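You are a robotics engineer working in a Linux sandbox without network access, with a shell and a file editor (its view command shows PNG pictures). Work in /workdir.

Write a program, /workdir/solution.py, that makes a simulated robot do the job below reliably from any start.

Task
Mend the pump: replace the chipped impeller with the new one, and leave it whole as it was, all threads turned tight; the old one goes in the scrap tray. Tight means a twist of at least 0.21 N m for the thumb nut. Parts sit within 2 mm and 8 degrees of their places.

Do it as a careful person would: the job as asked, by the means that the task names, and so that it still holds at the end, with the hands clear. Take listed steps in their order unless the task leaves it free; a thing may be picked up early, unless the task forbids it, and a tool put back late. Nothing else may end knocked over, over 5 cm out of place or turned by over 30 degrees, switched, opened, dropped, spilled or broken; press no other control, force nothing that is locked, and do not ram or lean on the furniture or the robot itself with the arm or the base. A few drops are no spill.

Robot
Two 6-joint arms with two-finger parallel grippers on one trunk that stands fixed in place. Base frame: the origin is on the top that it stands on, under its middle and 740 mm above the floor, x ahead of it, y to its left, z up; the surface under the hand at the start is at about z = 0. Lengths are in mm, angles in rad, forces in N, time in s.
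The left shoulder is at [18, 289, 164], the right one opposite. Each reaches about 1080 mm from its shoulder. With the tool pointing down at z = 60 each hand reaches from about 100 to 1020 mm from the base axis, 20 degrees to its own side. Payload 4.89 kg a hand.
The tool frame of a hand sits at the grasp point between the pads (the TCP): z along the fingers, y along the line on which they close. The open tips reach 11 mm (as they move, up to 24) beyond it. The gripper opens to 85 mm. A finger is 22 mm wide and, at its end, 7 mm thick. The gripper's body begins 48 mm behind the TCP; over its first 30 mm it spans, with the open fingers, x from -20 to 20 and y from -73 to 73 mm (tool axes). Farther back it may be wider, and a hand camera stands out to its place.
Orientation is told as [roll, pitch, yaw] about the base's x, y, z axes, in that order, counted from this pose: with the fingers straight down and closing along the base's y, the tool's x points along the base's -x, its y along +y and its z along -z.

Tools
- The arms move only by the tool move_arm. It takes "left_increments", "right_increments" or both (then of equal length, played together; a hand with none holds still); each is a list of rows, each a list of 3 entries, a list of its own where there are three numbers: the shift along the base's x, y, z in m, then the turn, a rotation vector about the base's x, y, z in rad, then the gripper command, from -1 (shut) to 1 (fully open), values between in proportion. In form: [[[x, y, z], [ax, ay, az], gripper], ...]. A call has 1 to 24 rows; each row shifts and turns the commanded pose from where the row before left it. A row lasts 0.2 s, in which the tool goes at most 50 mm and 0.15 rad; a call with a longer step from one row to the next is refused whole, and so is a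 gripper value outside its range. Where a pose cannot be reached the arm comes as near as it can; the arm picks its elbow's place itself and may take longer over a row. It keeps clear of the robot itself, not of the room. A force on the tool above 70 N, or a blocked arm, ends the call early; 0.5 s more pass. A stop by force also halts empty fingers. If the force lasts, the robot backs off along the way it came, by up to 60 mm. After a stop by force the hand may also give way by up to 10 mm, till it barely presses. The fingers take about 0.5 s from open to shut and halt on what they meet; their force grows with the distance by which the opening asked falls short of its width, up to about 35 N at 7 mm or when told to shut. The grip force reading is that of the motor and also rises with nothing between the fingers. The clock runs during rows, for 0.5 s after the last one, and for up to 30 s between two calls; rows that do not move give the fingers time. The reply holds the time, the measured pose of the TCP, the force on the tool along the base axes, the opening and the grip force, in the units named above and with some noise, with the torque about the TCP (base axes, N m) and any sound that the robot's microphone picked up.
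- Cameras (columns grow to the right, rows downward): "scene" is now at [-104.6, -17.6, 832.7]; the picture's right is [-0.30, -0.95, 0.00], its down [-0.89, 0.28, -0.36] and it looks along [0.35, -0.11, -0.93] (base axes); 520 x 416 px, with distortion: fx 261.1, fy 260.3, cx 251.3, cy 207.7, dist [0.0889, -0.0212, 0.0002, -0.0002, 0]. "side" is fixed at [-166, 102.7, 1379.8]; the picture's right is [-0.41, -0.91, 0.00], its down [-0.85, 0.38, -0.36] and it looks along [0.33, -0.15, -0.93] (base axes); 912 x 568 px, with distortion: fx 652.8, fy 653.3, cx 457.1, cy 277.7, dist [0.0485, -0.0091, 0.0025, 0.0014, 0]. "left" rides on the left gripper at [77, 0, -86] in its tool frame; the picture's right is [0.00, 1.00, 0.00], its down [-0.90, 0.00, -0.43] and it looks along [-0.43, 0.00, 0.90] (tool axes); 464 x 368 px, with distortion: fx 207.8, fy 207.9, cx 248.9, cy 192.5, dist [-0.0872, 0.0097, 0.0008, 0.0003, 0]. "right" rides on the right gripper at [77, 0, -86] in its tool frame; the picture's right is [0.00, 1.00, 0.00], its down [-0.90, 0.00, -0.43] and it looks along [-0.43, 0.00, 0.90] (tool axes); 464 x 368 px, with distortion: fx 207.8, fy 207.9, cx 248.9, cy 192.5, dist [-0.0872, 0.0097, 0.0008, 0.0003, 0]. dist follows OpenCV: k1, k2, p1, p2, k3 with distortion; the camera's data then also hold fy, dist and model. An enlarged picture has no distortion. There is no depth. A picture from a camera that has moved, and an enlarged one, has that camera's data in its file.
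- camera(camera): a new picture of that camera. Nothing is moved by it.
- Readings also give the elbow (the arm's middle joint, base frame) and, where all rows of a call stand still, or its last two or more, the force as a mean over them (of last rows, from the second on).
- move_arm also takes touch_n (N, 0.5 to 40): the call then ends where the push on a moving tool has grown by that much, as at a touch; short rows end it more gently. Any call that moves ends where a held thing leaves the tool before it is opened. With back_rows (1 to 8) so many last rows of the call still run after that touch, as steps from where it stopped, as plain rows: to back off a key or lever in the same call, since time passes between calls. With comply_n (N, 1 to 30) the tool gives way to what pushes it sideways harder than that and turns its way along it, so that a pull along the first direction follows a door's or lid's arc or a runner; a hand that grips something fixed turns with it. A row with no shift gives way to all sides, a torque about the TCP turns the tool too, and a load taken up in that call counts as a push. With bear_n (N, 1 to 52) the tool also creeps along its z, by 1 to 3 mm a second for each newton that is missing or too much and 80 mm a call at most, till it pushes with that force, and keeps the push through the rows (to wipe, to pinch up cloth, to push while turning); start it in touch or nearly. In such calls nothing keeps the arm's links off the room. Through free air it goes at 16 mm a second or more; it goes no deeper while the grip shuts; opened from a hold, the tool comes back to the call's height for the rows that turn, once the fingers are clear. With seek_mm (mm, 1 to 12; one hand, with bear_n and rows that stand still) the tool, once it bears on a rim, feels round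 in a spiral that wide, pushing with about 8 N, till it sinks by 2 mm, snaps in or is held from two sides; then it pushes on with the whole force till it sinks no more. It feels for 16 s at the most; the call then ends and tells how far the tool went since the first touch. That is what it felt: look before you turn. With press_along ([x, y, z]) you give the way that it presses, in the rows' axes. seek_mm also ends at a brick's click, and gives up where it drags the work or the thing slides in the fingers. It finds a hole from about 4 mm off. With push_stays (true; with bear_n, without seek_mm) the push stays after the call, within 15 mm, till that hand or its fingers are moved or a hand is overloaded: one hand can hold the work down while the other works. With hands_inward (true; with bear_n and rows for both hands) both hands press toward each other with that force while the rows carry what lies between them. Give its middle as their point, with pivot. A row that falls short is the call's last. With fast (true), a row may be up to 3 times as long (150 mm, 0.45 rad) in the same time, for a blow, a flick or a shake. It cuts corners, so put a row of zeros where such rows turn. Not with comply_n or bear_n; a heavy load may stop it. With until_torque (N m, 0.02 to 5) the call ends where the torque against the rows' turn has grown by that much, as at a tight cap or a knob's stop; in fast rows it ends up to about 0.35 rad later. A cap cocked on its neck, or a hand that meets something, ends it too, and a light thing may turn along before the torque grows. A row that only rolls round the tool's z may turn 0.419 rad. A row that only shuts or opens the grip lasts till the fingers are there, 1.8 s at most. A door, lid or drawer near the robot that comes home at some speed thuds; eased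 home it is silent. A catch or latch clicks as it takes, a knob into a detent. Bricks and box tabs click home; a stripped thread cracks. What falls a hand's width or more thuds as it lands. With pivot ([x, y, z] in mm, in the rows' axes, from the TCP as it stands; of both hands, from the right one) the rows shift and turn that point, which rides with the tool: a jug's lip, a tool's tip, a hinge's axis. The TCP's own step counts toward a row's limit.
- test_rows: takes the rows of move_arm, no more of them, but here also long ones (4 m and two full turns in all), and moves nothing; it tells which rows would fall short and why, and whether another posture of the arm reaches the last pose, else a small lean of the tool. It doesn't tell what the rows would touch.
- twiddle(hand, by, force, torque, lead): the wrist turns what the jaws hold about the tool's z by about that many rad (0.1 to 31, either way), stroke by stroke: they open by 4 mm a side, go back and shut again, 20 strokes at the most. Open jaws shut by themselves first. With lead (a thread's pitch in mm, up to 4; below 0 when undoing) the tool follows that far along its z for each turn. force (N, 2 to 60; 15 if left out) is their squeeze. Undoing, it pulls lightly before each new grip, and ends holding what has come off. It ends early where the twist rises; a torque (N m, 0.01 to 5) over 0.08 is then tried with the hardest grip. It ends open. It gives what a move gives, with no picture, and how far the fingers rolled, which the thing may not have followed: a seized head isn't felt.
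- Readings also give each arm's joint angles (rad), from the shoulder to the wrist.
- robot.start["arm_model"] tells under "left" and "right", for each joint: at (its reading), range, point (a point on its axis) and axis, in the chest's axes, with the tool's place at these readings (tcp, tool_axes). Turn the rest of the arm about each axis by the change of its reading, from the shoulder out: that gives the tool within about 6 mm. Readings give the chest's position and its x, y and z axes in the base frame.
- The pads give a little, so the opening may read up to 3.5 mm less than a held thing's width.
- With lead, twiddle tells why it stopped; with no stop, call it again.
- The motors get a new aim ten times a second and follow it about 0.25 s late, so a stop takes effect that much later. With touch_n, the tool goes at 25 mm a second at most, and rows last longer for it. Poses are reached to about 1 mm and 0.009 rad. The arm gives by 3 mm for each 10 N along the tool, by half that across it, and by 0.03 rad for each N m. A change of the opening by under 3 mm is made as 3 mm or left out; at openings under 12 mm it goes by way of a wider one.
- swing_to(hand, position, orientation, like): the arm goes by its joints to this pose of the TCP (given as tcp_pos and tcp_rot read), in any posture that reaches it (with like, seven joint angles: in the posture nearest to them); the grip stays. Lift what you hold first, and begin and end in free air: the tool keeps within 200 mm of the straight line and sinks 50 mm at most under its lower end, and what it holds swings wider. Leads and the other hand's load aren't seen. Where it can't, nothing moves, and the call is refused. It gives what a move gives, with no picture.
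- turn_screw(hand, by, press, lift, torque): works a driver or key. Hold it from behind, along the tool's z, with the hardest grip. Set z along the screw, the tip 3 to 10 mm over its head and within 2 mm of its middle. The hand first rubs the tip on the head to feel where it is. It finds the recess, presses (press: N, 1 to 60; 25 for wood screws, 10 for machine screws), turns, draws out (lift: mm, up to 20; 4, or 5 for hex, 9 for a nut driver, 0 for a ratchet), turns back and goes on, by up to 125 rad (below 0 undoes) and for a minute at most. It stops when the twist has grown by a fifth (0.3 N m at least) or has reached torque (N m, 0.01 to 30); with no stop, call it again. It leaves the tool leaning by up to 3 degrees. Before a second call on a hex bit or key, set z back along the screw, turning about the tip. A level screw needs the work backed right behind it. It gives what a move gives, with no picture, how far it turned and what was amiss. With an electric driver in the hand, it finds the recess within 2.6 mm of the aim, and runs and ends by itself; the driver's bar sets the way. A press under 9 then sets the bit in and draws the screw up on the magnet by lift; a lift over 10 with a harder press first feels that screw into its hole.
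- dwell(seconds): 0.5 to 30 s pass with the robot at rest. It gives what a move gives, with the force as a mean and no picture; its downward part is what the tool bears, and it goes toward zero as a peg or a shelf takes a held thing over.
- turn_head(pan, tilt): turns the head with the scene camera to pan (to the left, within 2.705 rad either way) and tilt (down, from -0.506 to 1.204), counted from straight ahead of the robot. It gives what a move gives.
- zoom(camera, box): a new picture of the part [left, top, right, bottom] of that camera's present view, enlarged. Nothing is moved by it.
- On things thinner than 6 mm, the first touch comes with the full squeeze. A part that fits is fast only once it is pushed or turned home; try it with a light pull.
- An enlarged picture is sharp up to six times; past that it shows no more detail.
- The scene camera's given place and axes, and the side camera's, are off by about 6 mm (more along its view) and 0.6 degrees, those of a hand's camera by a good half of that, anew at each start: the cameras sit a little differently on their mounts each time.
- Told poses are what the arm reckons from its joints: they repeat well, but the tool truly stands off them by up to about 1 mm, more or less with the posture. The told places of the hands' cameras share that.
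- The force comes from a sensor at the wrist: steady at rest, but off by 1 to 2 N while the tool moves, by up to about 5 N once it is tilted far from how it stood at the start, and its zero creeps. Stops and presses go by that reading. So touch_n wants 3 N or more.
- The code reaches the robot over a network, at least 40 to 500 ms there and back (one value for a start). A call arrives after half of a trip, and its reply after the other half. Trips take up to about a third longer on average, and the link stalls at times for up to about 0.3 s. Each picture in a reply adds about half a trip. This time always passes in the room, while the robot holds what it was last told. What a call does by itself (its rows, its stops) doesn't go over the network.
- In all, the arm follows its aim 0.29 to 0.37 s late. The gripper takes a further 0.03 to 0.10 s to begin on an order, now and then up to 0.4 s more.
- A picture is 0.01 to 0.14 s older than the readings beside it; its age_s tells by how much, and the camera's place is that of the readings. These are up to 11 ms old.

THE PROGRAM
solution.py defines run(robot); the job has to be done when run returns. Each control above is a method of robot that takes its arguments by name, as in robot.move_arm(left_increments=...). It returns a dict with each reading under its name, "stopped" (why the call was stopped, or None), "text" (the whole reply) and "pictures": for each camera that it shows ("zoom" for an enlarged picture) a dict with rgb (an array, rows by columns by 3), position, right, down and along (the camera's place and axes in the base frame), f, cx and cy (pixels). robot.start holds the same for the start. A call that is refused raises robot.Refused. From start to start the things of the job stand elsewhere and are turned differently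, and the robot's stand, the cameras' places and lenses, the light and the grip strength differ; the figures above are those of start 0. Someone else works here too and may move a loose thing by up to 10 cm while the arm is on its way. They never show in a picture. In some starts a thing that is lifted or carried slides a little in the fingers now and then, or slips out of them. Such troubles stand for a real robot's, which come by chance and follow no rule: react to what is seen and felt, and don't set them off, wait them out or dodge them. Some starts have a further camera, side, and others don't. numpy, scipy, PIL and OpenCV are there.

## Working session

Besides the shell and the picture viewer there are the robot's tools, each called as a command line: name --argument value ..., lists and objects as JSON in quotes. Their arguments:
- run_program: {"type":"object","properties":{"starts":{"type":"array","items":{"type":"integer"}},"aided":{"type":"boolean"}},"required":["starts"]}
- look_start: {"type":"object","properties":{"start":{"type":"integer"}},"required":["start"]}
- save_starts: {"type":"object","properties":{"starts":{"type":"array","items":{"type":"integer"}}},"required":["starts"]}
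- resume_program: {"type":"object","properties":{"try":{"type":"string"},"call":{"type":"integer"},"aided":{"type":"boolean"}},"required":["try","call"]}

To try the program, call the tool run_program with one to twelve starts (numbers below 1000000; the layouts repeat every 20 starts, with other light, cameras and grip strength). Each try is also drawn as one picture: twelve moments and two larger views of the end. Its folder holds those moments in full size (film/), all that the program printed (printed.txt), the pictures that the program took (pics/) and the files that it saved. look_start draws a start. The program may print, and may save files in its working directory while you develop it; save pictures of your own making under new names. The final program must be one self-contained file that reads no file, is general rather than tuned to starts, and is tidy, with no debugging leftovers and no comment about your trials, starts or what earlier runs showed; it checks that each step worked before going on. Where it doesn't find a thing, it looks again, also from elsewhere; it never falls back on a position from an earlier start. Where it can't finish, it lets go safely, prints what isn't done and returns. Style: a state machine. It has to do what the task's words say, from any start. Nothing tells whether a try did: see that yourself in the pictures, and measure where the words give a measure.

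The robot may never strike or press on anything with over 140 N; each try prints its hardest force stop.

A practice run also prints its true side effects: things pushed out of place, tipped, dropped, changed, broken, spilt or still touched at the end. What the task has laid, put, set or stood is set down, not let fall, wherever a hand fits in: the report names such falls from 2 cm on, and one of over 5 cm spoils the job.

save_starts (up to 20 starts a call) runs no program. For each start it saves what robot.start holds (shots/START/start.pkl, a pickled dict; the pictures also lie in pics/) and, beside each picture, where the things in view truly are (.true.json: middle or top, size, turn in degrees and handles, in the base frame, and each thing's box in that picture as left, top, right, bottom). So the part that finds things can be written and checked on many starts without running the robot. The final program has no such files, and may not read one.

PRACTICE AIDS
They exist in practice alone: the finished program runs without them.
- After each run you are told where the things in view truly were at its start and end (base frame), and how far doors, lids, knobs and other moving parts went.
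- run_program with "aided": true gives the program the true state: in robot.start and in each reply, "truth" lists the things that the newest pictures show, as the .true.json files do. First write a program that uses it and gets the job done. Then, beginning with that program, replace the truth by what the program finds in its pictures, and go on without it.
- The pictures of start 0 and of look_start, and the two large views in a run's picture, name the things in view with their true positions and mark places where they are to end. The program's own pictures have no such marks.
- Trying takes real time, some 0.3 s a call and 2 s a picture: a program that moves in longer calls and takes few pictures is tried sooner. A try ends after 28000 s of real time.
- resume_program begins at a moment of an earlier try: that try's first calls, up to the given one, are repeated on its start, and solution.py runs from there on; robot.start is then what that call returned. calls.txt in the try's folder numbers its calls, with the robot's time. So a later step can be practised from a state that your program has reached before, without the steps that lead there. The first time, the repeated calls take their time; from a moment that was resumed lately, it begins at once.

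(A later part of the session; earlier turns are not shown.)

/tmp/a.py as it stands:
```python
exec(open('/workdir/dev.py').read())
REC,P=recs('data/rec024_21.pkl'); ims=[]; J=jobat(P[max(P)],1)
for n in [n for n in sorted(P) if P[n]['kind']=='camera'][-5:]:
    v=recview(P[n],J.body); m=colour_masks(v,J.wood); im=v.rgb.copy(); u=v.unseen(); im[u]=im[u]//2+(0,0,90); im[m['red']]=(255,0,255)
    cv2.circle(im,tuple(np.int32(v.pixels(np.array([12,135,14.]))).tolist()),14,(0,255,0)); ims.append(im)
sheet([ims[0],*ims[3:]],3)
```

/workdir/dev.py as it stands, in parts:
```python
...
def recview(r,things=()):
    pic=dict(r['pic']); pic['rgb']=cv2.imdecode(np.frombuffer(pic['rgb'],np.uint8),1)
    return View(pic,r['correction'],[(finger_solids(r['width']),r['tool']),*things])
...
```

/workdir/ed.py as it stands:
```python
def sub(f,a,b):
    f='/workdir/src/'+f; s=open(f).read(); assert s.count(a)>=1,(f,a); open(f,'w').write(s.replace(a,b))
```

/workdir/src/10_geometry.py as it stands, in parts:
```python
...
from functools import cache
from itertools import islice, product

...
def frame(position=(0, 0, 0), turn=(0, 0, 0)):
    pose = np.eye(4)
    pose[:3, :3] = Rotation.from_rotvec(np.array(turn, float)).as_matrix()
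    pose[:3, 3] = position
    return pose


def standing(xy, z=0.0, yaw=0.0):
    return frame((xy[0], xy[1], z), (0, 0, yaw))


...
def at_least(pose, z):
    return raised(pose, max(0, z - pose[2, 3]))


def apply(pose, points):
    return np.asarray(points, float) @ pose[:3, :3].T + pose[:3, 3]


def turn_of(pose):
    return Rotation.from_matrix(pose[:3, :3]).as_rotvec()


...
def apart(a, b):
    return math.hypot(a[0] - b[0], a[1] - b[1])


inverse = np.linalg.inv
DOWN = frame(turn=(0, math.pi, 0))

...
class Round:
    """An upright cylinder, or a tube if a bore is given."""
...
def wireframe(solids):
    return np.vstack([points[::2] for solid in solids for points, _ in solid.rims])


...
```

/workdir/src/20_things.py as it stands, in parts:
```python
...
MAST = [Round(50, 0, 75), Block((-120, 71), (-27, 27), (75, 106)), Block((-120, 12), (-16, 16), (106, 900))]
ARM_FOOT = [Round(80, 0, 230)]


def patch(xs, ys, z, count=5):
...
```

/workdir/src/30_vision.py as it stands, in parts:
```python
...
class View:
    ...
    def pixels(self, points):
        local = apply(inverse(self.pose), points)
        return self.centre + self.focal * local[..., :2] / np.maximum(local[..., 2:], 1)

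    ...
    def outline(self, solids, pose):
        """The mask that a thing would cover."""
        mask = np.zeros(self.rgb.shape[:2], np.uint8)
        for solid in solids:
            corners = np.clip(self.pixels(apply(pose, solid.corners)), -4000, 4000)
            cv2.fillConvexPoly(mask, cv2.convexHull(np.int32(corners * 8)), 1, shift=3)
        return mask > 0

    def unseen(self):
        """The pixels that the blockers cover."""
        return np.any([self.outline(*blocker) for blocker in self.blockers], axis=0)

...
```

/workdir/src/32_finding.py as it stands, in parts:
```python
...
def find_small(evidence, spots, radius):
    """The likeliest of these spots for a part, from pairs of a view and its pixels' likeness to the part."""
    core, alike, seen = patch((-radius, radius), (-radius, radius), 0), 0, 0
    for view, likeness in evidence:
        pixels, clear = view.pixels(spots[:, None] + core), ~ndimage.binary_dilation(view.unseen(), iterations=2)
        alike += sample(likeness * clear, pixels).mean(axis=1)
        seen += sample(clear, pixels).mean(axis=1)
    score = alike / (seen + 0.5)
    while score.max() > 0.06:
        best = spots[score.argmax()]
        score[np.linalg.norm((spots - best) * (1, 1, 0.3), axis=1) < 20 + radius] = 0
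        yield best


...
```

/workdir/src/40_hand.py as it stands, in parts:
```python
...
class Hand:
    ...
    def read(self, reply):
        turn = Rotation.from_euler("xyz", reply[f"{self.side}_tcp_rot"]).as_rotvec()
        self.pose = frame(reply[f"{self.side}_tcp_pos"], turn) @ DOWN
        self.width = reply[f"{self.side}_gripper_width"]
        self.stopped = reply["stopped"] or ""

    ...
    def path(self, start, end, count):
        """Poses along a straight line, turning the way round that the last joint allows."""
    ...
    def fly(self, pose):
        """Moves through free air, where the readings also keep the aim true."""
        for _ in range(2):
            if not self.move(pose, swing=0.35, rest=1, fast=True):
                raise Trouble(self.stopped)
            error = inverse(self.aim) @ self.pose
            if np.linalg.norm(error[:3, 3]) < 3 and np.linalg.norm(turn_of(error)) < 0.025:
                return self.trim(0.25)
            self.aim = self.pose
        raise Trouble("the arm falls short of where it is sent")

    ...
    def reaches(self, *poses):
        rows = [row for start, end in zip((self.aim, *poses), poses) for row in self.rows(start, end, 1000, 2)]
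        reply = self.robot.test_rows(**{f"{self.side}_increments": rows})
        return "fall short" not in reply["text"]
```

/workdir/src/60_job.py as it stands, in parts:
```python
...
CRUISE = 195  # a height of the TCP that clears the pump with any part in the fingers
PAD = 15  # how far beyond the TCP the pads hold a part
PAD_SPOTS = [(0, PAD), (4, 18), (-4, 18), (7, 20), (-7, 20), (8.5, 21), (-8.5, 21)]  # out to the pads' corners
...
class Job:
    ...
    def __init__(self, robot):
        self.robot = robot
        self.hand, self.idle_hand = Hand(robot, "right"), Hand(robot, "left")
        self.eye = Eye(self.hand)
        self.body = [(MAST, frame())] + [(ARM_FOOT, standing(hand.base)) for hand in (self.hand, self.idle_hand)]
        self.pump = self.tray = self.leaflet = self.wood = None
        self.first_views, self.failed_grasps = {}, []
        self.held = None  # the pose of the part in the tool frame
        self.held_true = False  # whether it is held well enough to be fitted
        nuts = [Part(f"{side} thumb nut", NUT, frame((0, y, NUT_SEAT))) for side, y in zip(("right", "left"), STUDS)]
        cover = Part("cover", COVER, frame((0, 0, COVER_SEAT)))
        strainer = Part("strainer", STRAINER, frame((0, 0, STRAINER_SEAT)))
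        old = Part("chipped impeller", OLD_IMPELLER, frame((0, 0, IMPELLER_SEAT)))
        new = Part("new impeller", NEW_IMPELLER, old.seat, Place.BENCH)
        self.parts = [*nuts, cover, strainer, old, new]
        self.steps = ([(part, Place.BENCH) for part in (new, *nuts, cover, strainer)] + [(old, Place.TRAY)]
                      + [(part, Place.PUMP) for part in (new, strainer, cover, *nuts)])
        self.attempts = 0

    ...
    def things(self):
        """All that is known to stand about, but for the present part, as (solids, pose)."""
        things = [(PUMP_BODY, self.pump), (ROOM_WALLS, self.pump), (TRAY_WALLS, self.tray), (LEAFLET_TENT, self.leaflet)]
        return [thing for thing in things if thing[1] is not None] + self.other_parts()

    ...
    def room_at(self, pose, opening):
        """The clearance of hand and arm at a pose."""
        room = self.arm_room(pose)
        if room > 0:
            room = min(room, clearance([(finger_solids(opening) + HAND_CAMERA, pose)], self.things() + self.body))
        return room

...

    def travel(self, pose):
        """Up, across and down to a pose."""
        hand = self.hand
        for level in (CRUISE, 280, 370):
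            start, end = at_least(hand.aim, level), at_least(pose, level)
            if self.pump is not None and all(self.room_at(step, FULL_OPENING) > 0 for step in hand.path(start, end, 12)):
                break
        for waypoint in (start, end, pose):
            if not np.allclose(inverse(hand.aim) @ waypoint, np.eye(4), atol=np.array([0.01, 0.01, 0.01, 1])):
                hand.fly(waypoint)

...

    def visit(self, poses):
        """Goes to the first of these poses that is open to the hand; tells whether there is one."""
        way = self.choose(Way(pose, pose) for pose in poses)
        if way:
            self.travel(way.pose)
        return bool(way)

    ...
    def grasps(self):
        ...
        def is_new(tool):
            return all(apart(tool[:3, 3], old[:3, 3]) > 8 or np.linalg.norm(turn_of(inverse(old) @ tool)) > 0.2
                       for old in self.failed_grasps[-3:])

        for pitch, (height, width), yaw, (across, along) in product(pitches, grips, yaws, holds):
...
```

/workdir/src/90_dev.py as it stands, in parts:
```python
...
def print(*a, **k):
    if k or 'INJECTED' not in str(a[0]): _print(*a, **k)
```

View /tmp/a.png

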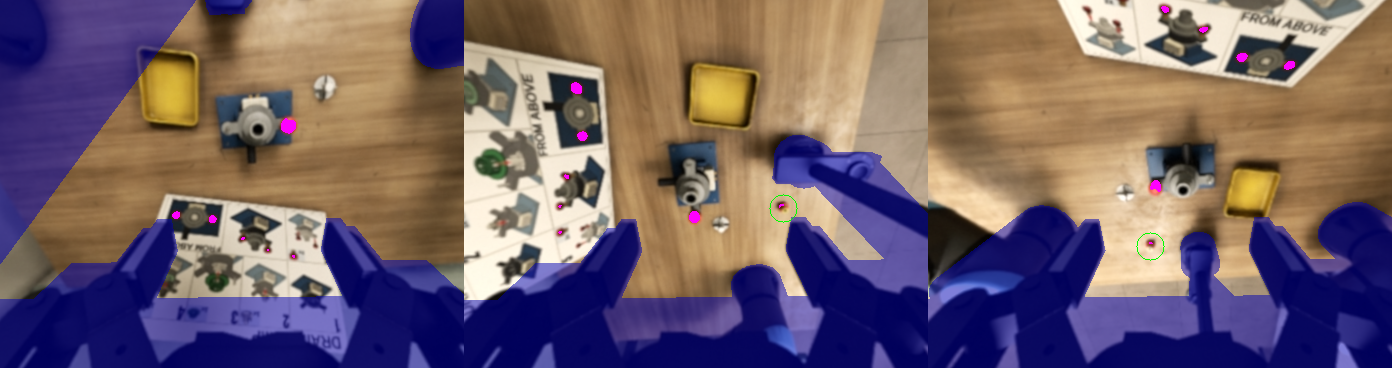

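resume_program --try "024_start37" --call 166 --aided true

```text
start 37: the program ran to its end; ended at 308 s after 11 calls; force stops 0; side effects: none; picture: runs/025_start37/film.png
truly, at the start (base frame, mm): new impeller middle [117.0, 264.0, 16.0], turned -66.0 degrees; fluff strainer middle [168.0, 96.0, 91.0], turned -92.0 degrees; pump cover middle [168.0, 96.0, 108.0], turned -92.0 degrees; thumb nut middle [170.0, 150.0, 104.0], turned -92.0 degrees; thumb nut middle [166.0, 42.0, 104.0], turned -92.0 degrees; chipped impeller middle [168.0, 96.0, 80.0], turned -92.0 degrees; pump scrap top [174.0, -114.0, 4.0], turned -85.0 degrees; pump leaflet middle [432.0, -25.0, 133.0], turned -87.0 degrees
truly, at the end (base frame, mm): new impeller middle [117.0, 264.0, 16.0], turned -66.0 degrees; fluff strainer middle [169.0, 96.0, 91.0], turned -93.0 degrees; pump cover middle [245.0, 400.0, 24.0], turned -45.0 degrees; thumb nut middle [171.0, 325.0, 14.0], turned 79.0 degrees; thumb nut middle [221.0, 250.0, 14.0], turned 166.0 degrees; chipped impeller middle [168.0, 96.0, 80.0], turned -92.0 degrees; pump scrap top [174.0, -114.0, 4.0], turned -85.0 degrees
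[1.189, 0.923, 0.0, 0.766, 1.696, 1.573, 0.403] [-2.416, -0.049, 0.0, 1.045, 0.998, 1.574, -0.002]
0 (0, 0, 60) right hand would fall short: row 1 (row 1: the arm would meet the other arm; short by 60.0 mm and 0.0 rad; another posture of the arm reaches the last
0 (15, 0, 60) every row is in reach
0 (0, -15, 60) every row is in reach
37 (0, 0, 60) right hand would fall short: row 1 (row 1: the arm would meet the other arm; short by 60.0 mm and 0.0 rad; another posture of the arm reaches the last
37 (15, 0, 60) every row is in reach
37 (0, -15, 60) every row is in reach
85 (0, 0, 60) right hand would fall short: row 1 (row 1: the arm would meet the other arm; short by 60.0 mm and 0.0 rad; another posture of the arm reaches the last
85 (15, 0, 60) every row is in reach
85 (0, -15, 60) every row is in reach
[244.8, 400.1, 133.1] ['t: 306.8', 'right hand out of reach, approached as far as the arm can: row 1 (row 1: the arm would meet the other arm; short by 20.0 mm and 0.0 rad)', "right joints allow a turn about the tool's z of: [0.175, -2.967]"]
[244.7, 400.1, 133.1] ['t: 307.8', 'right hand out of reach, approached as far as the arm can: row 1 (row 1: the arm would meet the other arm; short by 20.0 mm and 0.0 rad)', "right joints allow a turn about the tool's z of: [0.175, -2.967]"]
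```

```bash
cd /workdir && python - <<'E'
from ed import sub
J='60_job.py'
s=open('src/'+J).read()
a=s.index("    def travel("); b=s.index("    def visit(")
s=s[:a]+'''    def route_to(self, pose):
        """The lowest clear route to above a pose: straight across, or else by the middle of the bench."""
        hand, opening = self.hand, max(self.hand.opening, self.hand.width)
        for detour, level in product((False, True), LEVELS if self.pump is not None else ()):
            start, end = at_least(hand.aim, level), at_least(pose, level)
            stops = [frame((*BENCH_MIDDLE, level), turn_of(side)) for side in (start, end) if detour]
            route = [start, *stops, end]
            steps = (step for leg in pairwise(route) for step in hand.path(*leg, 12)[1:-1])
            if all(self.room_at(step, opening) > 0 for step in steps) and hand.reaches(*route):
                return route
        return [at_least(hand.aim, LEVELS[-1]), at_least(pose, LEVELS[-1])]

    def travel(self, pose):
        """Up, across and down to a pose."""
        for waypoint in (*self.route_to(pose), pose):
            if not is_near(self.hand.aim, waypoint, 1.2, 0.012):
                self.hand.fly(waypoint)

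    def rise(self):
        """Up to the cruising height, on a slant where the robot itself is in the way."""
        hand = self.hand
        if hand.aim[2, 3] < CRUISE - 1:
            tops = [standing(aside) @ at_least(hand.aim, CRUISE) for aside in product((0, 20, -20), repeat=2)]
            hand.fly(next(filter(hand.reaches, tops), tops[0]))

'''+s[b:]
open('src/'+J,'w').write(s)
sub(J, "PAD = 15 ", "LEVELS = (CRUISE, 280, 370)\nBENCH_MIDDLE = (290, 0)\nPAD = 15 ")
sub(J, '''            return all(apart(tool[:3, 3], old[:3, 3]) > 8 or np.linalg.norm(turn_of(inverse(old) @ tool)) > 0.2
                       for old in self.failed_grasps[-3:])
''', '''            return not any(is_near(tool, old, 8, 0.2) for old in self.failed_grasps[-3:])
''')
sub('10_geometry.py', 'import islice, product', 'import islice, pairwise, product')
sub('10_geometry.py', "inverse = np.linalg.inv\n", '''def is_near(a, b, distance, angle):
    return np.linalg.norm((a - b)[:3, 3]) < distance and np.linalg.norm(turn_of(inverse(a) @ b)) < angle


inverse = np.linalg.inv
''')
sub('40_hand.py', '''            error = inverse(self.aim) @ self.pose
            if np.linalg.norm(error[:3, 3]) < 3 and np.linalg.norm(turn_of(error)) < 0.025:
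''', '''            if is_near(self.aim, self.pose, 3, 0.025):
''')
sub('32_finding.py', "score.max() > 0.06", "score.max() > 0.015")
sub('30_vision.py', '''            corners = np.clip(self.pixels(apply(pose, solid.corners)), -4000, 4000)
            cv2.fillConvexPoly(mask, cv2.convexHull(np.int32(corners * 8)), 1, shift=3)
''', '''            points = apply(pose, np.vstack([solid.corners, wireframe([solid])]))
            points = points[(points - self.eye) @ self.pose[:3, 2] > 8]
            if len(points):
                cv2.fillConvexPoly(mask, cv2.convexHull(np.int32(self.pixels(points) * 8)), 1, shift=3)
''')
sub(J, "[(ARM_FOOT, standing(hand.base)) for hand in (self.hand, self.idle_hand)]", "[(ARM_FOOT, standing(self.hand.base)), (IDLE_ARM, standing(self.idle_hand.base))]")
sub(J, "self.body = [(MAST, frame())] + [", "self.body = [(MAST, frame()), ")
sub('20_things.py', "ARM_FOOT = [Round(80, 0, 230)]\n", "ARM_FOOT = [Round(80, 0, 230)]\nIDLE_ARM = [Round(80, 0, 100), Round(95, 100, 300)]\n")
E
python /tmp/a.py; cat >> /tmp/a.py <<'E'
import time
v=recview(P[[n for n in P if P[n]['kind']=='zoom'][-1]],J.things()); t0=time.time(); print(v.unseen().mean(),time.time()-t0)
E
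python /tmp/a.py; echo "INJECT = 0.15; SHAKE = 0" > inj0.py; ./build.sh inj0.py
```

```text
0.017420016595980085 0.0035774707794189453
1590 solution.py
```

View /tmp/a.png

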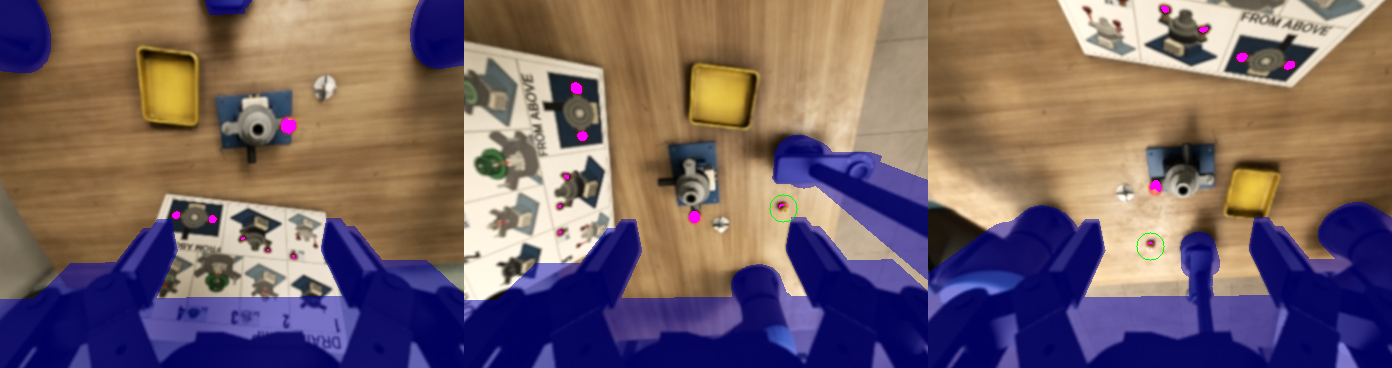

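```bash
cd /workdir && ls && cat build.sh && wc -l src/*.py && cat src/10_geometry.py src/20_things.py
```

```text
__pycache__
build.sh
data
dev.py
ed.py
inj.py
inj0.py
mk.sh
mont.py
odd.py
pics
runs
shots
solution.py
src
start0
xlib.py
#!/bin/bash
cd /workdir
if [ "$1" = final ]; then cat src/[1-8]*.py > solution.py; else cat src/[1-9]*.py $1 > solution.py; fi
python -m py_compile solution.py && wc -l solution.py
  228 src/10_geometry.py
  124 src/20_things.py
  170 src/30_vision.py
  145 src/32_finding.py
  136 src/40_hand.py
   24 src/50_eye.py
  668 src/60_job.py
   94 src/90_dev.py
 1589 total
import math
from dataclasses import dataclass, replace
from enum import Enum, auto
from functools import cache
from itertools import islice, pairwise, product

import cv2
import numpy as np
from scipy import ndimage
from scipy.optimize import least_squares
from scipy.spatial.transform import Rotation

# ---------------------------------------------------------------------------
# Frames (4 x 4 matrices, mm) and solids
# ---------------------------------------------------------------------------


def frame(position=(0, 0, 0), turn=(0, 0, 0)):
    pose = np.eye(4)
    pose[:3, :3] = Rotation.from_rotvec(np.array(turn, float)).as_matrix()
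    pose[:3, 3] = position
    return pose


def standing(xy, z=0.0, yaw=0.0):
    return frame((xy[0], xy[1], z), (0, 0, yaw))


def raised(pose, by):
    return frame((0, 0, by)) @ pose


def backed(pose, by):
    return pose @ frame((0, 0, -by))


def at_least(pose, z):
    return raised(pose, max(0, z - pose[2, 3]))


def apply(pose, points):
    return np.asarray(points, float) @ pose[:3, :3].T + pose[:3, 3]


def turn_of(pose):
    return Rotation.from_matrix(pose[:3, :3]).as_rotvec()


def yaw_of(pose):
    return math.atan2(-pose[0, 1], pose[1, 1])


def tilt_of(pose):
    return math.acos(np.clip(pose[2, 2], -1, 1))


def heading_of(pose):
    """The direction in which a frame's z leans."""
    return math.atan2(pose[1, 2], pose[0, 2])


def wrap(angle, period=2 * math.pi):
    return (angle + period / 2) % period - period / 2


def apart(a, b):
    return math.hypot(a[0] - b[0], a[1] - b[1])


def is_near(a, b, distance, angle):
    return np.linalg.norm((a - b)[:3, 3]) < distance and np.linalg.norm(turn_of(inverse(a) @ b)) < angle


inverse = np.linalg.inv
DOWN = frame(turn=(0, math.pi, 0))


def tool_at(xy, z, yaw):
    """The pose of a tool that points straight down."""
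    return standing(xy, z, yaw) @ DOWN


def leaning(pose, yaw, pitch, distance):
    """A tool that points at a frame's origin from a distance, down its z but for the pitch."""
    return backed(pose @ frame(turn=(0, 0, yaw)) @ frame(turn=(0, pitch, 0)) @ DOWN, distance)


def grid(*axes):
    return np.stack(np.meshgrid(*axes, indexing="ij"), axis=-1).reshape(-1, len(axes))


def slab(start, step, low, high):
    """The span of t over which start + t * step lies between low and high."""
    step = np.where(np.abs(step) < 1e-9, 1e-9, step)
    a, b = (low - start) / step, (high - start) / step
    return np.minimum(a, b), np.maximum(a, b)


def circle(radius, z, at=(0, 0), spacing=2.0):
    """Points on a level circle, and their tangents."""
    a = np.linspace(0, 2 * math.pi, max(24, int(2 * math.pi * radius / spacing)), endpoint=False)
    points = np.c_[at[0] + radius * np.cos(a), at[1] + radius * np.sin(a), np.full(len(a), z)]
    return points, np.c_[-np.sin(a), np.cos(a), np.zeros(len(a))]


def segment(a, b, spacing=2.0):
    """Points on a straight edge, and their tangents."""
    a, b = np.array(a, float), np.array(b, float)
    length = np.linalg.norm(b - a)
    count = int(np.clip(length / spacing, 1, 40))
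    share = (np.arange(count)[:, None] + 0.5) / count
    return a + share * (b - a), np.tile((b - a) / length, (count, 1))


class Round:
    """An upright cylinder, or a tube if a bore is given."""

    def __init__(self, radius, low, high, at=(0, 0), bore=0):
        self.radius, self.low, self.high, self.at, self.bore = radius, low, high, np.array(at, float), bore
        self.rims = [circle(radius, low, at), circle(radius, high, at)]
        self.corners = np.vstack([rim[0] for rim in self.rims])
        if bore:
            self.rims += [circle(bore, z, at, spacing=1.0) for z in (low, high)]

    def edges(self, eye):
        towards = eye[:2] - self.at
        distance = np.linalg.norm(towards)
        if distance < 1.2 * self.radius:
            return self.rims
        middle, half = math.atan2(towards[1], towards[0]), math.acos(self.radius / distance)
        flanks = [self.at + self.radius * np.array([math.cos(a), math.sin(a)])
                  for a in (middle - half, middle + half)]
        return self.rims + [segment((*p, self.low), (*p, self.high)) for p in flanks]

    def buries(self, points):
        inside = np.linalg.norm(points[:, :2] - self.at, axis=1) < self.radius - 0.2
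        return inside & (points[:, 2] > self.low - 0.1) & (points[:, 2] < self.high + 0.1)

    def distance(self, points):
        out = np.linalg.norm(points[:, :2] - self.at, axis=1)
        outside = np.maximum(out - self.radius, self.bore - out) if self.bore else out - self.radius
        return np.max([outside, self.low - points[:, 2], points[:, 2] - self.high], axis=0)

    def hides(self, points, eye):
        start, step = points[:, :2] - self.at, eye - points
        a = np.sum(step[:, :2] ** 2, axis=1) + 1e-9
        b = np.sum(start * step[:, :2], axis=1)
        root = b * b - a * (np.sum(start ** 2, axis=1) - (self.radius - 0.1) ** 2)
        half = np.sqrt(np.maximum(root, 0))
        enter, leave = slab(points[:, 2], step[:, 2], self.low + 0.1, self.high - 0.1)
        enter, leave = np.maximum(enter, (-b - half) / a), np.minimum(leave, (-b + half) / a)
        return (root > 0) & (np.maximum(enter, 0) < np.minimum(leave, 1))


class Block:
    """A box along the axes."""

    def __init__(self, xs, ys, zs):
        self.low, self.high = np.sort(np.array([xs, ys, zs], float), axis=1).T
        self.corners = np.array([(x, y, z) for x in xs for y in ys for z in zs], float)
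        self.rims = [segment(self.corners[i], self.corners[i | bit])
                     for i in range(8) for bit in (1, 2, 4) if not i & bit]

    def edges(self, eye):
        return self.rims

    def buries(self, points):
        margin = np.array([0.2, 0.2, -0.1])
        return np.all((points > self.low + margin) & (points < self.high - margin), axis=1)

    def distance(self, points):
        return np.maximum(self.low - points, points - self.high).max(axis=1)

    def hides(self, points, eye):
        enter, leave = slab(points, eye - points, self.low + 0.1, self.high - 0.1)
        return np.maximum(enter.max(axis=1), 0) < np.minimum(leave.min(axis=1), 1)


class Bulk(Block):
    """A rough box that takes up room, but whose edges are not looked for."""

    def edges(self, eye):
        return [(np.zeros((0, 3)), np.zeros((0, 3)))]


def wireframe(solids):
    return np.vstack([points[::2] for solid in solids for points, _ in solid.rims])


def points_of(things):
    """Points on the edges of things, each given as (solids, pose)."""
    return np.vstack([apply(pose, wireframe(solids)) for solids, pose in things])


def resting(solids, pose, floor):
    """The pose moved up or down until the thing just touches a floor."""
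    return raised(pose, floor - points_of([(solids, pose)])[:, 2].min())


def distances(points, things):
    return np.min([solid.distance(local) for solids, pose in things
                   for local in [apply(inverse(pose), points)] for solid in solids], axis=0)


def clearance(things, others):
    return min(distances(points_of(things), others).min(), distances(points_of(others), things).min())


def hidden_by(solids, pose, points, eye):
    back = inverse(pose)
    points, eye = apply(back, points), apply(back, eye)
    return np.any([solid.hides(points, eye) for solid in solids], axis=0)


def visible_edges(solids, pose, eye):
    """Points and tangents, in the thing's own frame, of the edges that face an eye."""
    eye, pieces = apply(inverse(pose), eye), []
    for solid in solids:
        edges = np.vstack([np.hstack(edge) for edge in solid.edges(eye)])
        for other in solids:
            if other is not solid:
                edges = edges[~other.buries(edges[:, :3])]
        pieces.append(edges)
    edges = np.vstack(pieces)
    edges = edges[~hidden_by(solids, np.eye(4), edges[:, :3], eye)]
    return edges[:, :3], edges[:, 3:]


# ---------------------------------------------------------------------------
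# The things of the job. Each has its frame in the middle of its foot; the
# pump's studs lie along its y.
# ---------------------------------------------------------------------------

STUDS = (-54, 54)
IMPELLER_SEAT, STRAINER_SEAT, COVER_SEAT, NUT_SEAT, STUD_TOP = 64, 80, 84, 90, 103
PLATE_TOP, TRAY_FLOOR, TRAY_RIM = 8.5, 4, 28


def nut_solids(y=0, z=0):
    return [Round(6.8, z, z + 16.6, (0, y)), Round(13.85, z + 16.6, z + 25.9, (0, y))]


def cover_solids(z=0):
    ears = [solid for y in STUDS for solid in (Block((-9, 9), (0.6 * y, 0.9 * y), (z, z + 6)),
                                               Round(11, z, z + 6, (0, y), bore=3.5))]
    return ears + [Round(36, z, z + 6), Round(25.9, z + 6, z + 21.5), Round(13.1, z + 21.5, z + 43),
                   Round(14, z + 43, z + 48, bore=10)]


def fingertip(opening):
    """How far the fingers, which swing on an arc, reach beyond the TCP."""
    return math.sqrt(57 ** 2 - (opening / 2 - 6) ** 2) - 32.7


@cache
def finger_solids(opening):
    """The gripper in its tool frame."""
    gap, tip = opening / 2, fingertip(opening)
    return [Block((-20, 20), (-73, 73), (-78, -45))] + [
        solid for side in (-1, 1) for solid in (
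            Block((-11, 11), (side * gap, side * (gap + 7.5)), (tip - 38, tip)),
            Block((-8, 8), (side * (gap + 7.5), side * (gap + 14)), (tip - 38, tip - 4)),
            Block((-18, 18), (side * gap, side * (0.6 * gap + 38)), (-45, tip - 40)))]


IMPELLER_SOLIDS = [Round(22, 0, 3), Round(8, 3, 29.8),
                   Block((-22, 22), (-1.25, 1.25), (3, 14)), Block((-1.25, 1.25), (-22, 22), (3, 14))]
STRAINER_SOLIDS = [Round(31.1, 0, 3), Round(19, 3, 22, bore=14.9)]
PUMP_BODY = [Block((-54.8, 54.8), (-79.8, 79.8), (0, PLATE_TOP)), Round(36, 56, COVER_SEAT, bore=31),
             Bulk((-30, 30), (-42, 42), (PLATE_TOP, 56)), Bulk((-52, -30), (-23, 23), (PLATE_TOP, 46)),
             Bulk((30, 78), (-23, -3), (58, 78))] + [
    solid for y in STUDS for solid in (Block((-10.7, 10.7), (0.6 * y, 1.185 * y), (76, COVER_SEAT)),
                                       Round(3, COVER_SEAT, STUD_TOP, (0, y)))]
WHOLE_PUMP = PUMP_BODY + cover_solids(COVER_SEAT) + [s for y in STUDS for s in nut_solids(y, NUT_SEAT)]
TRAY_WALLS = [wall for side in (-1, 1) for wall in (Block((60 * side, 66 * side), (-56, 56), (0, TRAY_RIM)),
                                                    Block((-66, 66), (50 * side, 56 * side), (0, TRAY_RIM)))]
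LEAFLET_TENT = [Block((-96 + 0.51 * z, 97), (-210, 210), (z, z + 27)) for z in range(0, 265, 27)]
ROOM_WALLS = [Block((470, 600), (-900, 900), (0, 1500)), Block((-600, 600), (-900, -720), (0, 1500))]  # from the pump
HAND_CAMERA = [Block((20, 102), (-23, 23), (-110, -62)), Round(48, -200, -78)]
MAST = [Round(50, 0, 75), Block((-120, 71), (-27, 27), (75, 106)), Block((-120, 12), (-16, 16), (106, 900))]
ARM_FOOT = [Round(80, 0, 230)]
IDLE_ARM = [Round(80, 0, 100), Round(95, 100, 300)]


def patch(xs, ys, z, count=5):
    return np.array([(x, y, z) for x in np.linspace(*xs, count) for y in np.linspace(*ys, count)])


def border(x, y, z):
    points = patch((-x, x), (-y, y), z, 9)
    return points[(np.abs(points[:, 0]) == x) ^ (np.abs(points[:, 1]) == y)]


def leaflet_border(inset):
    """Points round the lower part of the leaflet's leaning face."""
    face = [(inset, y) for y in np.linspace(-200, 200, 15)]
    face += [(up, side * (210 - inset)) for up in range(15, 130, 15) for side in (-1, 1)]
    return np.array([(-96 + 0.454 * up, y, 0.891 * up) for up, y in face])


# What a thing looks like from afar: (colour, weight, points); a negative weight wants another colour.
PUMP_LOOKS = [("red", 0.45, np.vstack([patch((-7, 7), (y - 7, y + 7), 116, 3) for y in STUDS])),
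              ("red", -0.15, np.vstack([border(17, 17, 116)[::2] + (0, y, 0) for y in STUDS])),
              ("wood", -0.25, border(48, 72, 8)), ("wood", 0.15, border(64, 88, 8))]
TRAY_LOOKS = [("yellow", 0.3, border(60, 50, TRAY_RIM)), ("yellow", 0.3, patch((-52, 52), (-42, 42), TRAY_RIM)),
              ("yellow", -0.4, border(71, 61, TRAY_RIM))]
LEAFLET_LOOKS = [("pale", 0.2, leaflet_border(6)), ("wood", -0.2, leaflet_border(20)),
                 ("wood", -0.2, leaflet_border(70)), ("wood", 0.2, leaflet_border(-7)),
                 ("wood", 0.2, leaflet_border(-22))]


@dataclass(eq=False)
class Kind:
    solids: list
    colour: str
    radius: float
    height: float
    period: float  # the turn after which it looks the same; 0 if it is round
    grips: list  # (height above its foot, width) where pads can hold it, the usual one first
    steady: float  # the tilt from which it falls back onto its foot
    entry: float  # the height above its seat at which it can first meet the pump
    rest: float = 0  # the height above its seat at which it is let go

    def middle(self, pose):
        return apply(pose, (0, 0, self.height / 2))


NUT = Kind(nut_solids(), "red", 14, 27.5, 0, [(22, 27.6), (18, 27.6)], steady=0.28, entry=13, rest=6)
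COVER = Kind(cover_solids(), "pale", 65, 48, math.pi, [(38, 27.6), (3, 72)], steady=0.95, entry=19)
STRAINER = Kind(STRAINER_SOLIDS, "green", 30, 22, 0, [(15, 36), (1.5, 60)], steady=1.0, entry=4)
NEW_IMPELLER = Kind(IMPELLER_SOLIDS, "pale", 22, 31, math.pi / 2, [(26, 16), (3, 42)], steady=0.85, entry=13)
OLD_IMPELLER = replace(NEW_IMPELLER, colour="wood")


class Place(Enum):
    PUMP = "on its seat in the pump"
    BENCH = "upright on the bench"
    TRAY = "in the scrap tray"
    ASTRAY = "anywhere else"
    LIFTED = "in the fingers, or lost from them"


@dataclass(eq=False)
class Part:
    name: str
    kind: Kind
    seat: np.ndarray  # in the pump's frame
    place: Place = Place.PUMP
    pose: np.ndarray = None
    put: bool = False  # whether the hand has set it properly where it is
```

```bash
cd /workdir && cat src/30_vision.py src/32_finding.py
```

```text
# ---------------------------------------------------------------------------
# Pictures
# ---------------------------------------------------------------------------


def told_pose(picture):
    pose = frame(picture["position"])
    axes = np.column_stack([picture["right"], picture["down"], picture["along"]])
    pose[:3, :3] = Rotation.from_matrix(axes).as_matrix()
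    return pose


class View:
    """A picture without distortion, with its camera's pose and what blocks the view."""

    def __init__(self, picture, correction=np.eye(4), blockers=()):
        self.focal = np.array([picture["f"], picture.get("fy", picture["f"])])
        self.centre = np.array([picture["cx"], picture["cy"]])
        self.rgb = np.asarray(picture["rgb"], np.uint8)
        if "dist" in picture:
            lens = np.diag([*self.focal, 1.0])
            lens[:2, 2] = self.centre
            self.rgb = cv2.undistort(self.rgb, lens, np.array(picture["dist"], float))
        self.size = np.array(self.rgb.shape[1::-1])
        self.told = told_pose(picture)
        self.pose = self.told @ correction
        self.blockers = list(blockers)
        self.tone = cv2.GaussianBlur(self.rgb.astype(np.float32), (0, 0), 0.9)

    @property
    def eye(self):
        return self.pose[:3, 3]

    def pixels(self, points):
        local = apply(inverse(self.pose), points)
        return self.centre + self.focal * local[..., :2] / np.maximum(local[..., 2:], 1)

    def scale(self, points):
        """Pixels per mm at these points."""
        return self.focal[0] / np.maximum(apply(inverse(self.pose), points)[..., 2], 1)

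    def shows(self, pixels, margin=2):
        return np.all((pixels > margin) & (pixels < self.size - 1 - margin), axis=-1)

    def on_level(self, pixels, z):
        """Where the rays through these pixels meet the level z."""
        flat = (np.asarray(pixels, float) - self.centre) / self.focal
        rays = np.concatenate([flat, np.ones_like(flat[..., :1])], axis=-1) @ self.pose[:3, :3].T
        return self.eye + rays * (z - self.eye[2]) / np.minimum(rays[..., 2:], -1e-3)

    def outline(self, solids, pose):
        """The mask that a thing would cover."""
        mask = np.zeros(self.rgb.shape[:2], np.uint8)
        for solid in solids:
            points = apply(pose, np.vstack([solid.corners, wireframe([solid])]))
            points = points[(points - self.eye) @ self.pose[:3, 2] > 8]
            if len(points):
                cv2.fillConvexPoly(mask, cv2.convexHull(np.int32(self.pixels(points) * 8)), 1, shift=3)
        return mask > 0

    def unseen(self):
        """The pixels that the blockers cover."""
        return np.any([self.outline(*blocker) for blocker in self.blockers], axis=0)

    def changed_since(self, earlier):
        """The pixels that differ from an earlier picture from the same place."""
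        now, then = np.log(self.tone + 20), np.log(earlier.tone + 20)
        now -= np.median(now - then, axis=(0, 1))
        low, high = ndimage.minimum_filter(then, (3, 3, 1)), ndimage.maximum_filter(then, (3, 3, 1))
        return np.maximum(low - now, now - high).max(axis=2) > 0.1

    def edge_field(self):
        """Each pixel's edge as a complex number: its contrast, at twice its angle."""
        rise = np.gradient(self.tone, axis=1) + 1j * np.gradient(self.tone, axis=0)
        doubled = np.sum(rise ** 2, axis=2)
        return doubled / (np.sqrt(np.abs(doubled)) + 1e-6) / (self.tone.max(axis=2) + 25)

    def expected_edges(self, solids, pose):
        """A thing's edge points that should show, with their pixels and the direction across them."""
        points, tangents = visible_edges(solids, pose, self.eye)
        placed = apply(pose, points)
        pixels = self.pixels(placed)
        along = self.pixels(apply(pose, points + tangents)) - pixels
        length = np.linalg.norm(along, axis=1)
        keep = self.shows(pixels) & (length > 0.25 * self.scale(placed))
        for blocker in self.blockers:
            keep &= ~hidden_by(*blocker, placed, self.eye)
        return points[keep], pixels[keep], along[keep, ::-1] * (1, -1) / length[keep, None]

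    def tones(self, pixels):
        where = np.moveaxis(pixels[..., ::-1], -1, 0)
        return np.stack([ndimage.map_coordinates(self.tone[..., c], where, order=1, mode="nearest")
                         for c in range(3)], axis=-1)

    def match(self, solids, pose, reach):
        """Pairs a thing's edges with the picture's edges within reach (mm) of them."""
        points, pixels, across = self.expected_edges(solids, pose)
        scale = self.scale(apply(pose, points))
        span = np.maximum(reach * scale, 2.0)[:, None]
        farthest = math.ceil(span.max(initial=2)) + 1
        steps = np.arange(-farthest, farthest + 0.1, 0.5)
        spots = pixels[:, None] + steps[None, :, None] * across[:, None]
        aside = across[:, None, ::-1] * (1, -1)
        profile = (self.tones(spots - aside) + self.tones(spots + aside)) / 2
        level = profile.max(axis=2).mean(axis=1, keepdims=True) + 25
        slope = np.linalg.norm(profile[:, 2:] - profile[:, :-2], axis=2) / level
        before, middle, after, steps = slope[:, :-2], slope[:, 1:-1], slope[:, 2:], steps[2:-2]
        peak = (middle >= before) & (middle > after) & (middle > EDGE_CONTRAST)
        merit = peak * middle ** 0.7 * np.exp(-(steps / span) ** 2)
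        best = np.arange(len(points)), merit.argmax(axis=1)
        bend = np.minimum(before[best] - 2 * middle[best] + after[best], -1e-9)
        offset = steps[best[1]] + 0.25 * (before[best] - after[best]) / bend
        found = merit[best] > 0
        targets = pixels + offset[:, None] * across
        trust = np.minimum(middle[best] / (5 * EDGE_CONTRAST), 1)
        return Match(points[found], targets[found], across[found], scale[found], trust[found], len(points))


EDGE_CONTRAST = 0.03


@dataclass
class Match:
    points: np.ndarray
    targets: np.ndarray
    across: np.ndarray
    scale: np.ndarray
    trust: np.ndarray
    tried: int

    def misses(self, view, pose):
        """How far (mm) each edge point lies from its edge in the picture."""
        gap = view.pixels(apply(pose, self.points)) - self.targets
        return np.sum(gap * self.across, axis=1) / self.scale


@dataclass
class Proof:
    """How many of the edge points that should show were found where they belong."""
    confirmed: int
    tried: int

    @property
    def share(self):
        return self.confirmed / self.tried


def fit_edges(sights, spread, reaches=(3, 2, 1.2, 0.7, 0.7)):
    """Finds the values for which the things' edges lie on the pictures' edges.

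    sights(values) yields (view, solids, pose); the values begin at zero and are expected within
    about spread. Returns them, and how well the pictures bear them out.
    """
    spread = np.array(spread, float)
    values = np.zeros(len(spread))

    def misses(values):
        return np.concatenate([m.misses(view, pose) for m, (view, _, pose) in zip(matches, sights(values))])

    for reach in reaches:
        matches = [view.match(solids, pose, reach) for view, solids, pose in sights(values)]
        trust = np.concatenate([m.trust for m in matches])
        for _ in range(2):
            weight = trust / np.sqrt(1 + (3 * misses(values) / reach) ** 2)
            values = least_squares(lambda v: np.r_[weight * misses(v), 0.5 * v / spread], values,
                                   x_scale=spread, method="lm").x
    near = np.maximum(0.5, 1.0 / np.concatenate([m.scale for m in matches]))
    return values, Proof(np.sum(np.abs(misses(values)) < near), max(sum(m.tried for m in matches), 20))


def colour_masks(view, wood):
    """Which pixels have which colour, judged against the bench so that casts drop out."""
    shade = np.log((view.tone + 10) / (wood + 10))
    red, light, blue = shade[..., 0] - shade[..., 1], shade[..., 1], shade[..., 2] - shade[..., 1]
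    masks = {"red": (red > 0.45) & (blue > 0), "yellow": (blue < -0.45) & (red < 0.2),
             "green": (red < -0.55) & (blue < 0.3), "blue": (red < -0.45) & (blue > 0.55)}
    vivid = np.any(list(masks.values()), axis=0)
    masks["pale"] = ~vivid & (blue - red > 0.33) & (light > -0.5)
    masks["wood"] = ~vivid & (blue - red <= 0.33)
    masks["edged"] = ndimage.binary_dilation(np.abs(view.edge_field()) > 2 * EDGE_CONTRAST, iterations=2)
    return masks


def sweep(view, masks, looks, places):
    """How well (up to 1) a thing's looks agree with the picture at each of many (x, y, yaw)."""
    x, y, yaw = (column[:, None] for column in places.T)
    unseen, score = view.unseen(), 0
    for colour, weight, points in looks:
        placed = np.stack(np.broadcast_arrays(x + points[:, 0] * np.cos(yaw) - points[:, 1] * np.sin(yaw),
                                              y + points[:, 0] * np.sin(yaw) + points[:, 1] * np.cos(yaw),
                                              points[:, 2]), axis=-1)
        score += weight * sample(np.where(unseen, 0, 2.0 * masks[colour] - 1), view.pixels(placed)).mean(axis=1)
    return score


def sample(image, pixels):
    """The image's values at these pixels, zero outside it."""
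    columns, rows = np.moveaxis(np.clip(np.int32(pixels + 1.5), 0, np.add(image.shape[::-1], 1)), -1, 0)
    return np.pad(image, 1)[rows, columns]


BENCH_X, BENCH_Y = (20, 720), (-460, 520)


def find_large(view, masks, looks, most_yaw):
    """The pose on the bench that fits a thing's looks best, or None if none fits."""
    places = grid(np.arange(*BENCH_X, 10), np.arange(*BENCH_Y, 10), np.arange(-most_yaw, most_yaw, most_yaw / 9))
    for step in (3, 1.5, 0):
        score = sweep(view, masks, looks, places)
        best = places[score.argmax()] if step else places[score > score.max() - 0.02].mean(axis=0)
        places = best + grid(*[np.arange(-5, 6)] * 3) * (step, step, step / 100)
    return standing(best, 0, best[2]) if score.max() > 0.55 else None


def find_small(evidence, spots, radius):
    """The likeliest of these spots for a part, from pairs of a view and its pixels' likeness to the part."""
    core, alike, seen = patch((-radius, radius), (-radius, radius), 0), 0, 0
    for view, likeness in evidence:
        pixels, clear = view.pixels(spots[:, None] + core), ~ndimage.binary_dilation(view.unseen(), iterations=2)
        alike += sample(likeness * clear, pixels).mean(axis=1)
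        seen += sample(clear, pixels).mean(axis=1)
    score = alike / (seen + 0.5)
    while score.max() > 0.015:
        best = spots[score.argmax()]
        score[np.linalg.norm((spots - best) * (1, 1, 0.3), axis=1) < 20 + radius] = 0
        yield best


def soft_edges(view, point, blur):
    """The directions of a picture's edges, smeared by so many mm at a point."""
    field = ndimage.gaussian_filter(view.edge_field(), blur * view.scale(point))
    return field / np.maximum(np.abs(field), EDGE_CONTRAST * min(1, 0.6 / blur))


def shifted_pixels(view, points, shifts):
    """The pixels of some points after each of many small shifts."""
    pixels = view.pixels(points)
    return pixels + np.tensordot(shifts, view.pixels(points + np.eye(3)[:, None]) - pixels, axes=1)


def edge_agreement(view, field, solids, pose, shifts, every=1):
    """For each shift of a thing, how well (up to 1) its edges run along those of the picture."""
    points, _, across = view.expected_edges(solids, pose)
    found = sample(field, shifted_pixels(view, apply(pose, points[::every]), shifts))
    return every * np.real(found @ (across[::every] @ (1, -1j)) ** 2) / (len(points) + 20)


def refine(views, solids, guess, spread, reaches=(2, 1.2, 0.7, 0.7)):
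    """Fits a thing's pose. The spread is of its shifts and turns along the first view, across it and up."""
    axes = frame(apply(guess, (0, 0, 15)), (0, 0, math.atan2(views[0].pose[0, 0], -views[0].pose[1, 0])))

    def moved(values):
        return axes @ frame(values[:3], values[3:]) @ inverse(axes) @ guess

    values, proof = fit_edges(lambda values: [(view, solids, moved(values)) for view in views], spread, reaches)
    return moved(values), proof


def recognise(view, solids, guesses, spread, search):
    """The pose of a thing that is within search mm of one of the guesses, and its proof."""
    field, steps = soft_edges(view, guesses[0][:3, 3], 0.6), np.arange(-search, search + 0.1)
    shifts, trials = grid(steps, steps, [0]), []
    for guess in guesses:
        score = edge_agreement(view, field, solids, guess, shifts)
        trials.append((score.max(), frame(shifts[score.argmax()]) @ guess))
    trials.sort(key=lambda trial: -trial[0])
    return max((refine([view], solids, pose, spread) for _, pose in trials[:4]), key=lambda fit: fit[1].share)


def attitudes(kind):
    """Turns that cover every way in which a part can lie."""
    for tilt in np.linspace(0, math.pi, 13):
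        for heading in np.linspace(0, 2 * math.pi, max(1, round(24 * math.sin(tilt))), endpoint=False):
            for spin in np.arange(0, kind.period or 0.1, math.pi / 10):
                yield Rotation.from_euler("ZYZ", (heading, tilt, spin)).as_rotvec()


def colour_overlap(view, mask, solids, pose):
    """How well (up to 1) a thing's outline agrees with the patch of its colour."""
    covered = view.outline(solids, pose)
    near = ndimage.distance_transform_edt(~covered) < 10 * view.scale(pose[:3, 3])
    return np.sum(mask & covered) / (np.sum(covered | (mask & near)) + 1)


def recognise_fallen(views, masks, kind, spot, floors):
    """The pose of a part that lies anyhow about a spot, on one of the floors if any are given, and its proof."""
    blockers, trials = [view.blockers for view in views], []
    fields = [soft_edges(view, spot, 1.2) for view in views]
    steps = np.linspace(-1, 1, 13) * (9 + kind.radius / 4)
    shifts = grid(steps, steps, floors or steps[::2])
    middle = np.array([0, 0, kind.height / 2])
    body = wireframe(kind.solids)
    body = (middle + 0.85 * (body - middle))[::len(body) // 30]
    for view in views:
        view.blockers = []
    for turn in attitudes(kind):
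        guess = frame(spot, turn) @ frame(-middle)
        guess = resting(kind.solids, guess, 0) if floors else guess
        score = sum(edge_agreement(view, field, kind.solids, guess, shifts, every=3)
                    + sample(mask, shifted_pixels(view, apply(guess, body), shifts)).mean(axis=1) / 2
                    for view, field, mask in zip(views, fields, masks))
        trials.append((score.max(), frame(shifts[score.argmax()]) @ guess))
    for view, things in zip(views, blockers):
        view.blockers = things
    trials.sort(key=lambda trial: -trial[0])
    fits = [refine(views, kind.solids, pose, (5, 5, 5, 0.2, 0.2, 0.2), (3, 2, 1.2, 0.7, 0.7)) for _, pose in trials[:20]]

    def merit(fit):
        pose, proof = fit
        overlap = np.mean([colour_overlap(view, mask, kind.solids, pose) for view, mask in zip(views, masks)])
        return proof.share * math.sqrt(proof.confirmed) * overlap

    return max(fits, key=merit)
```

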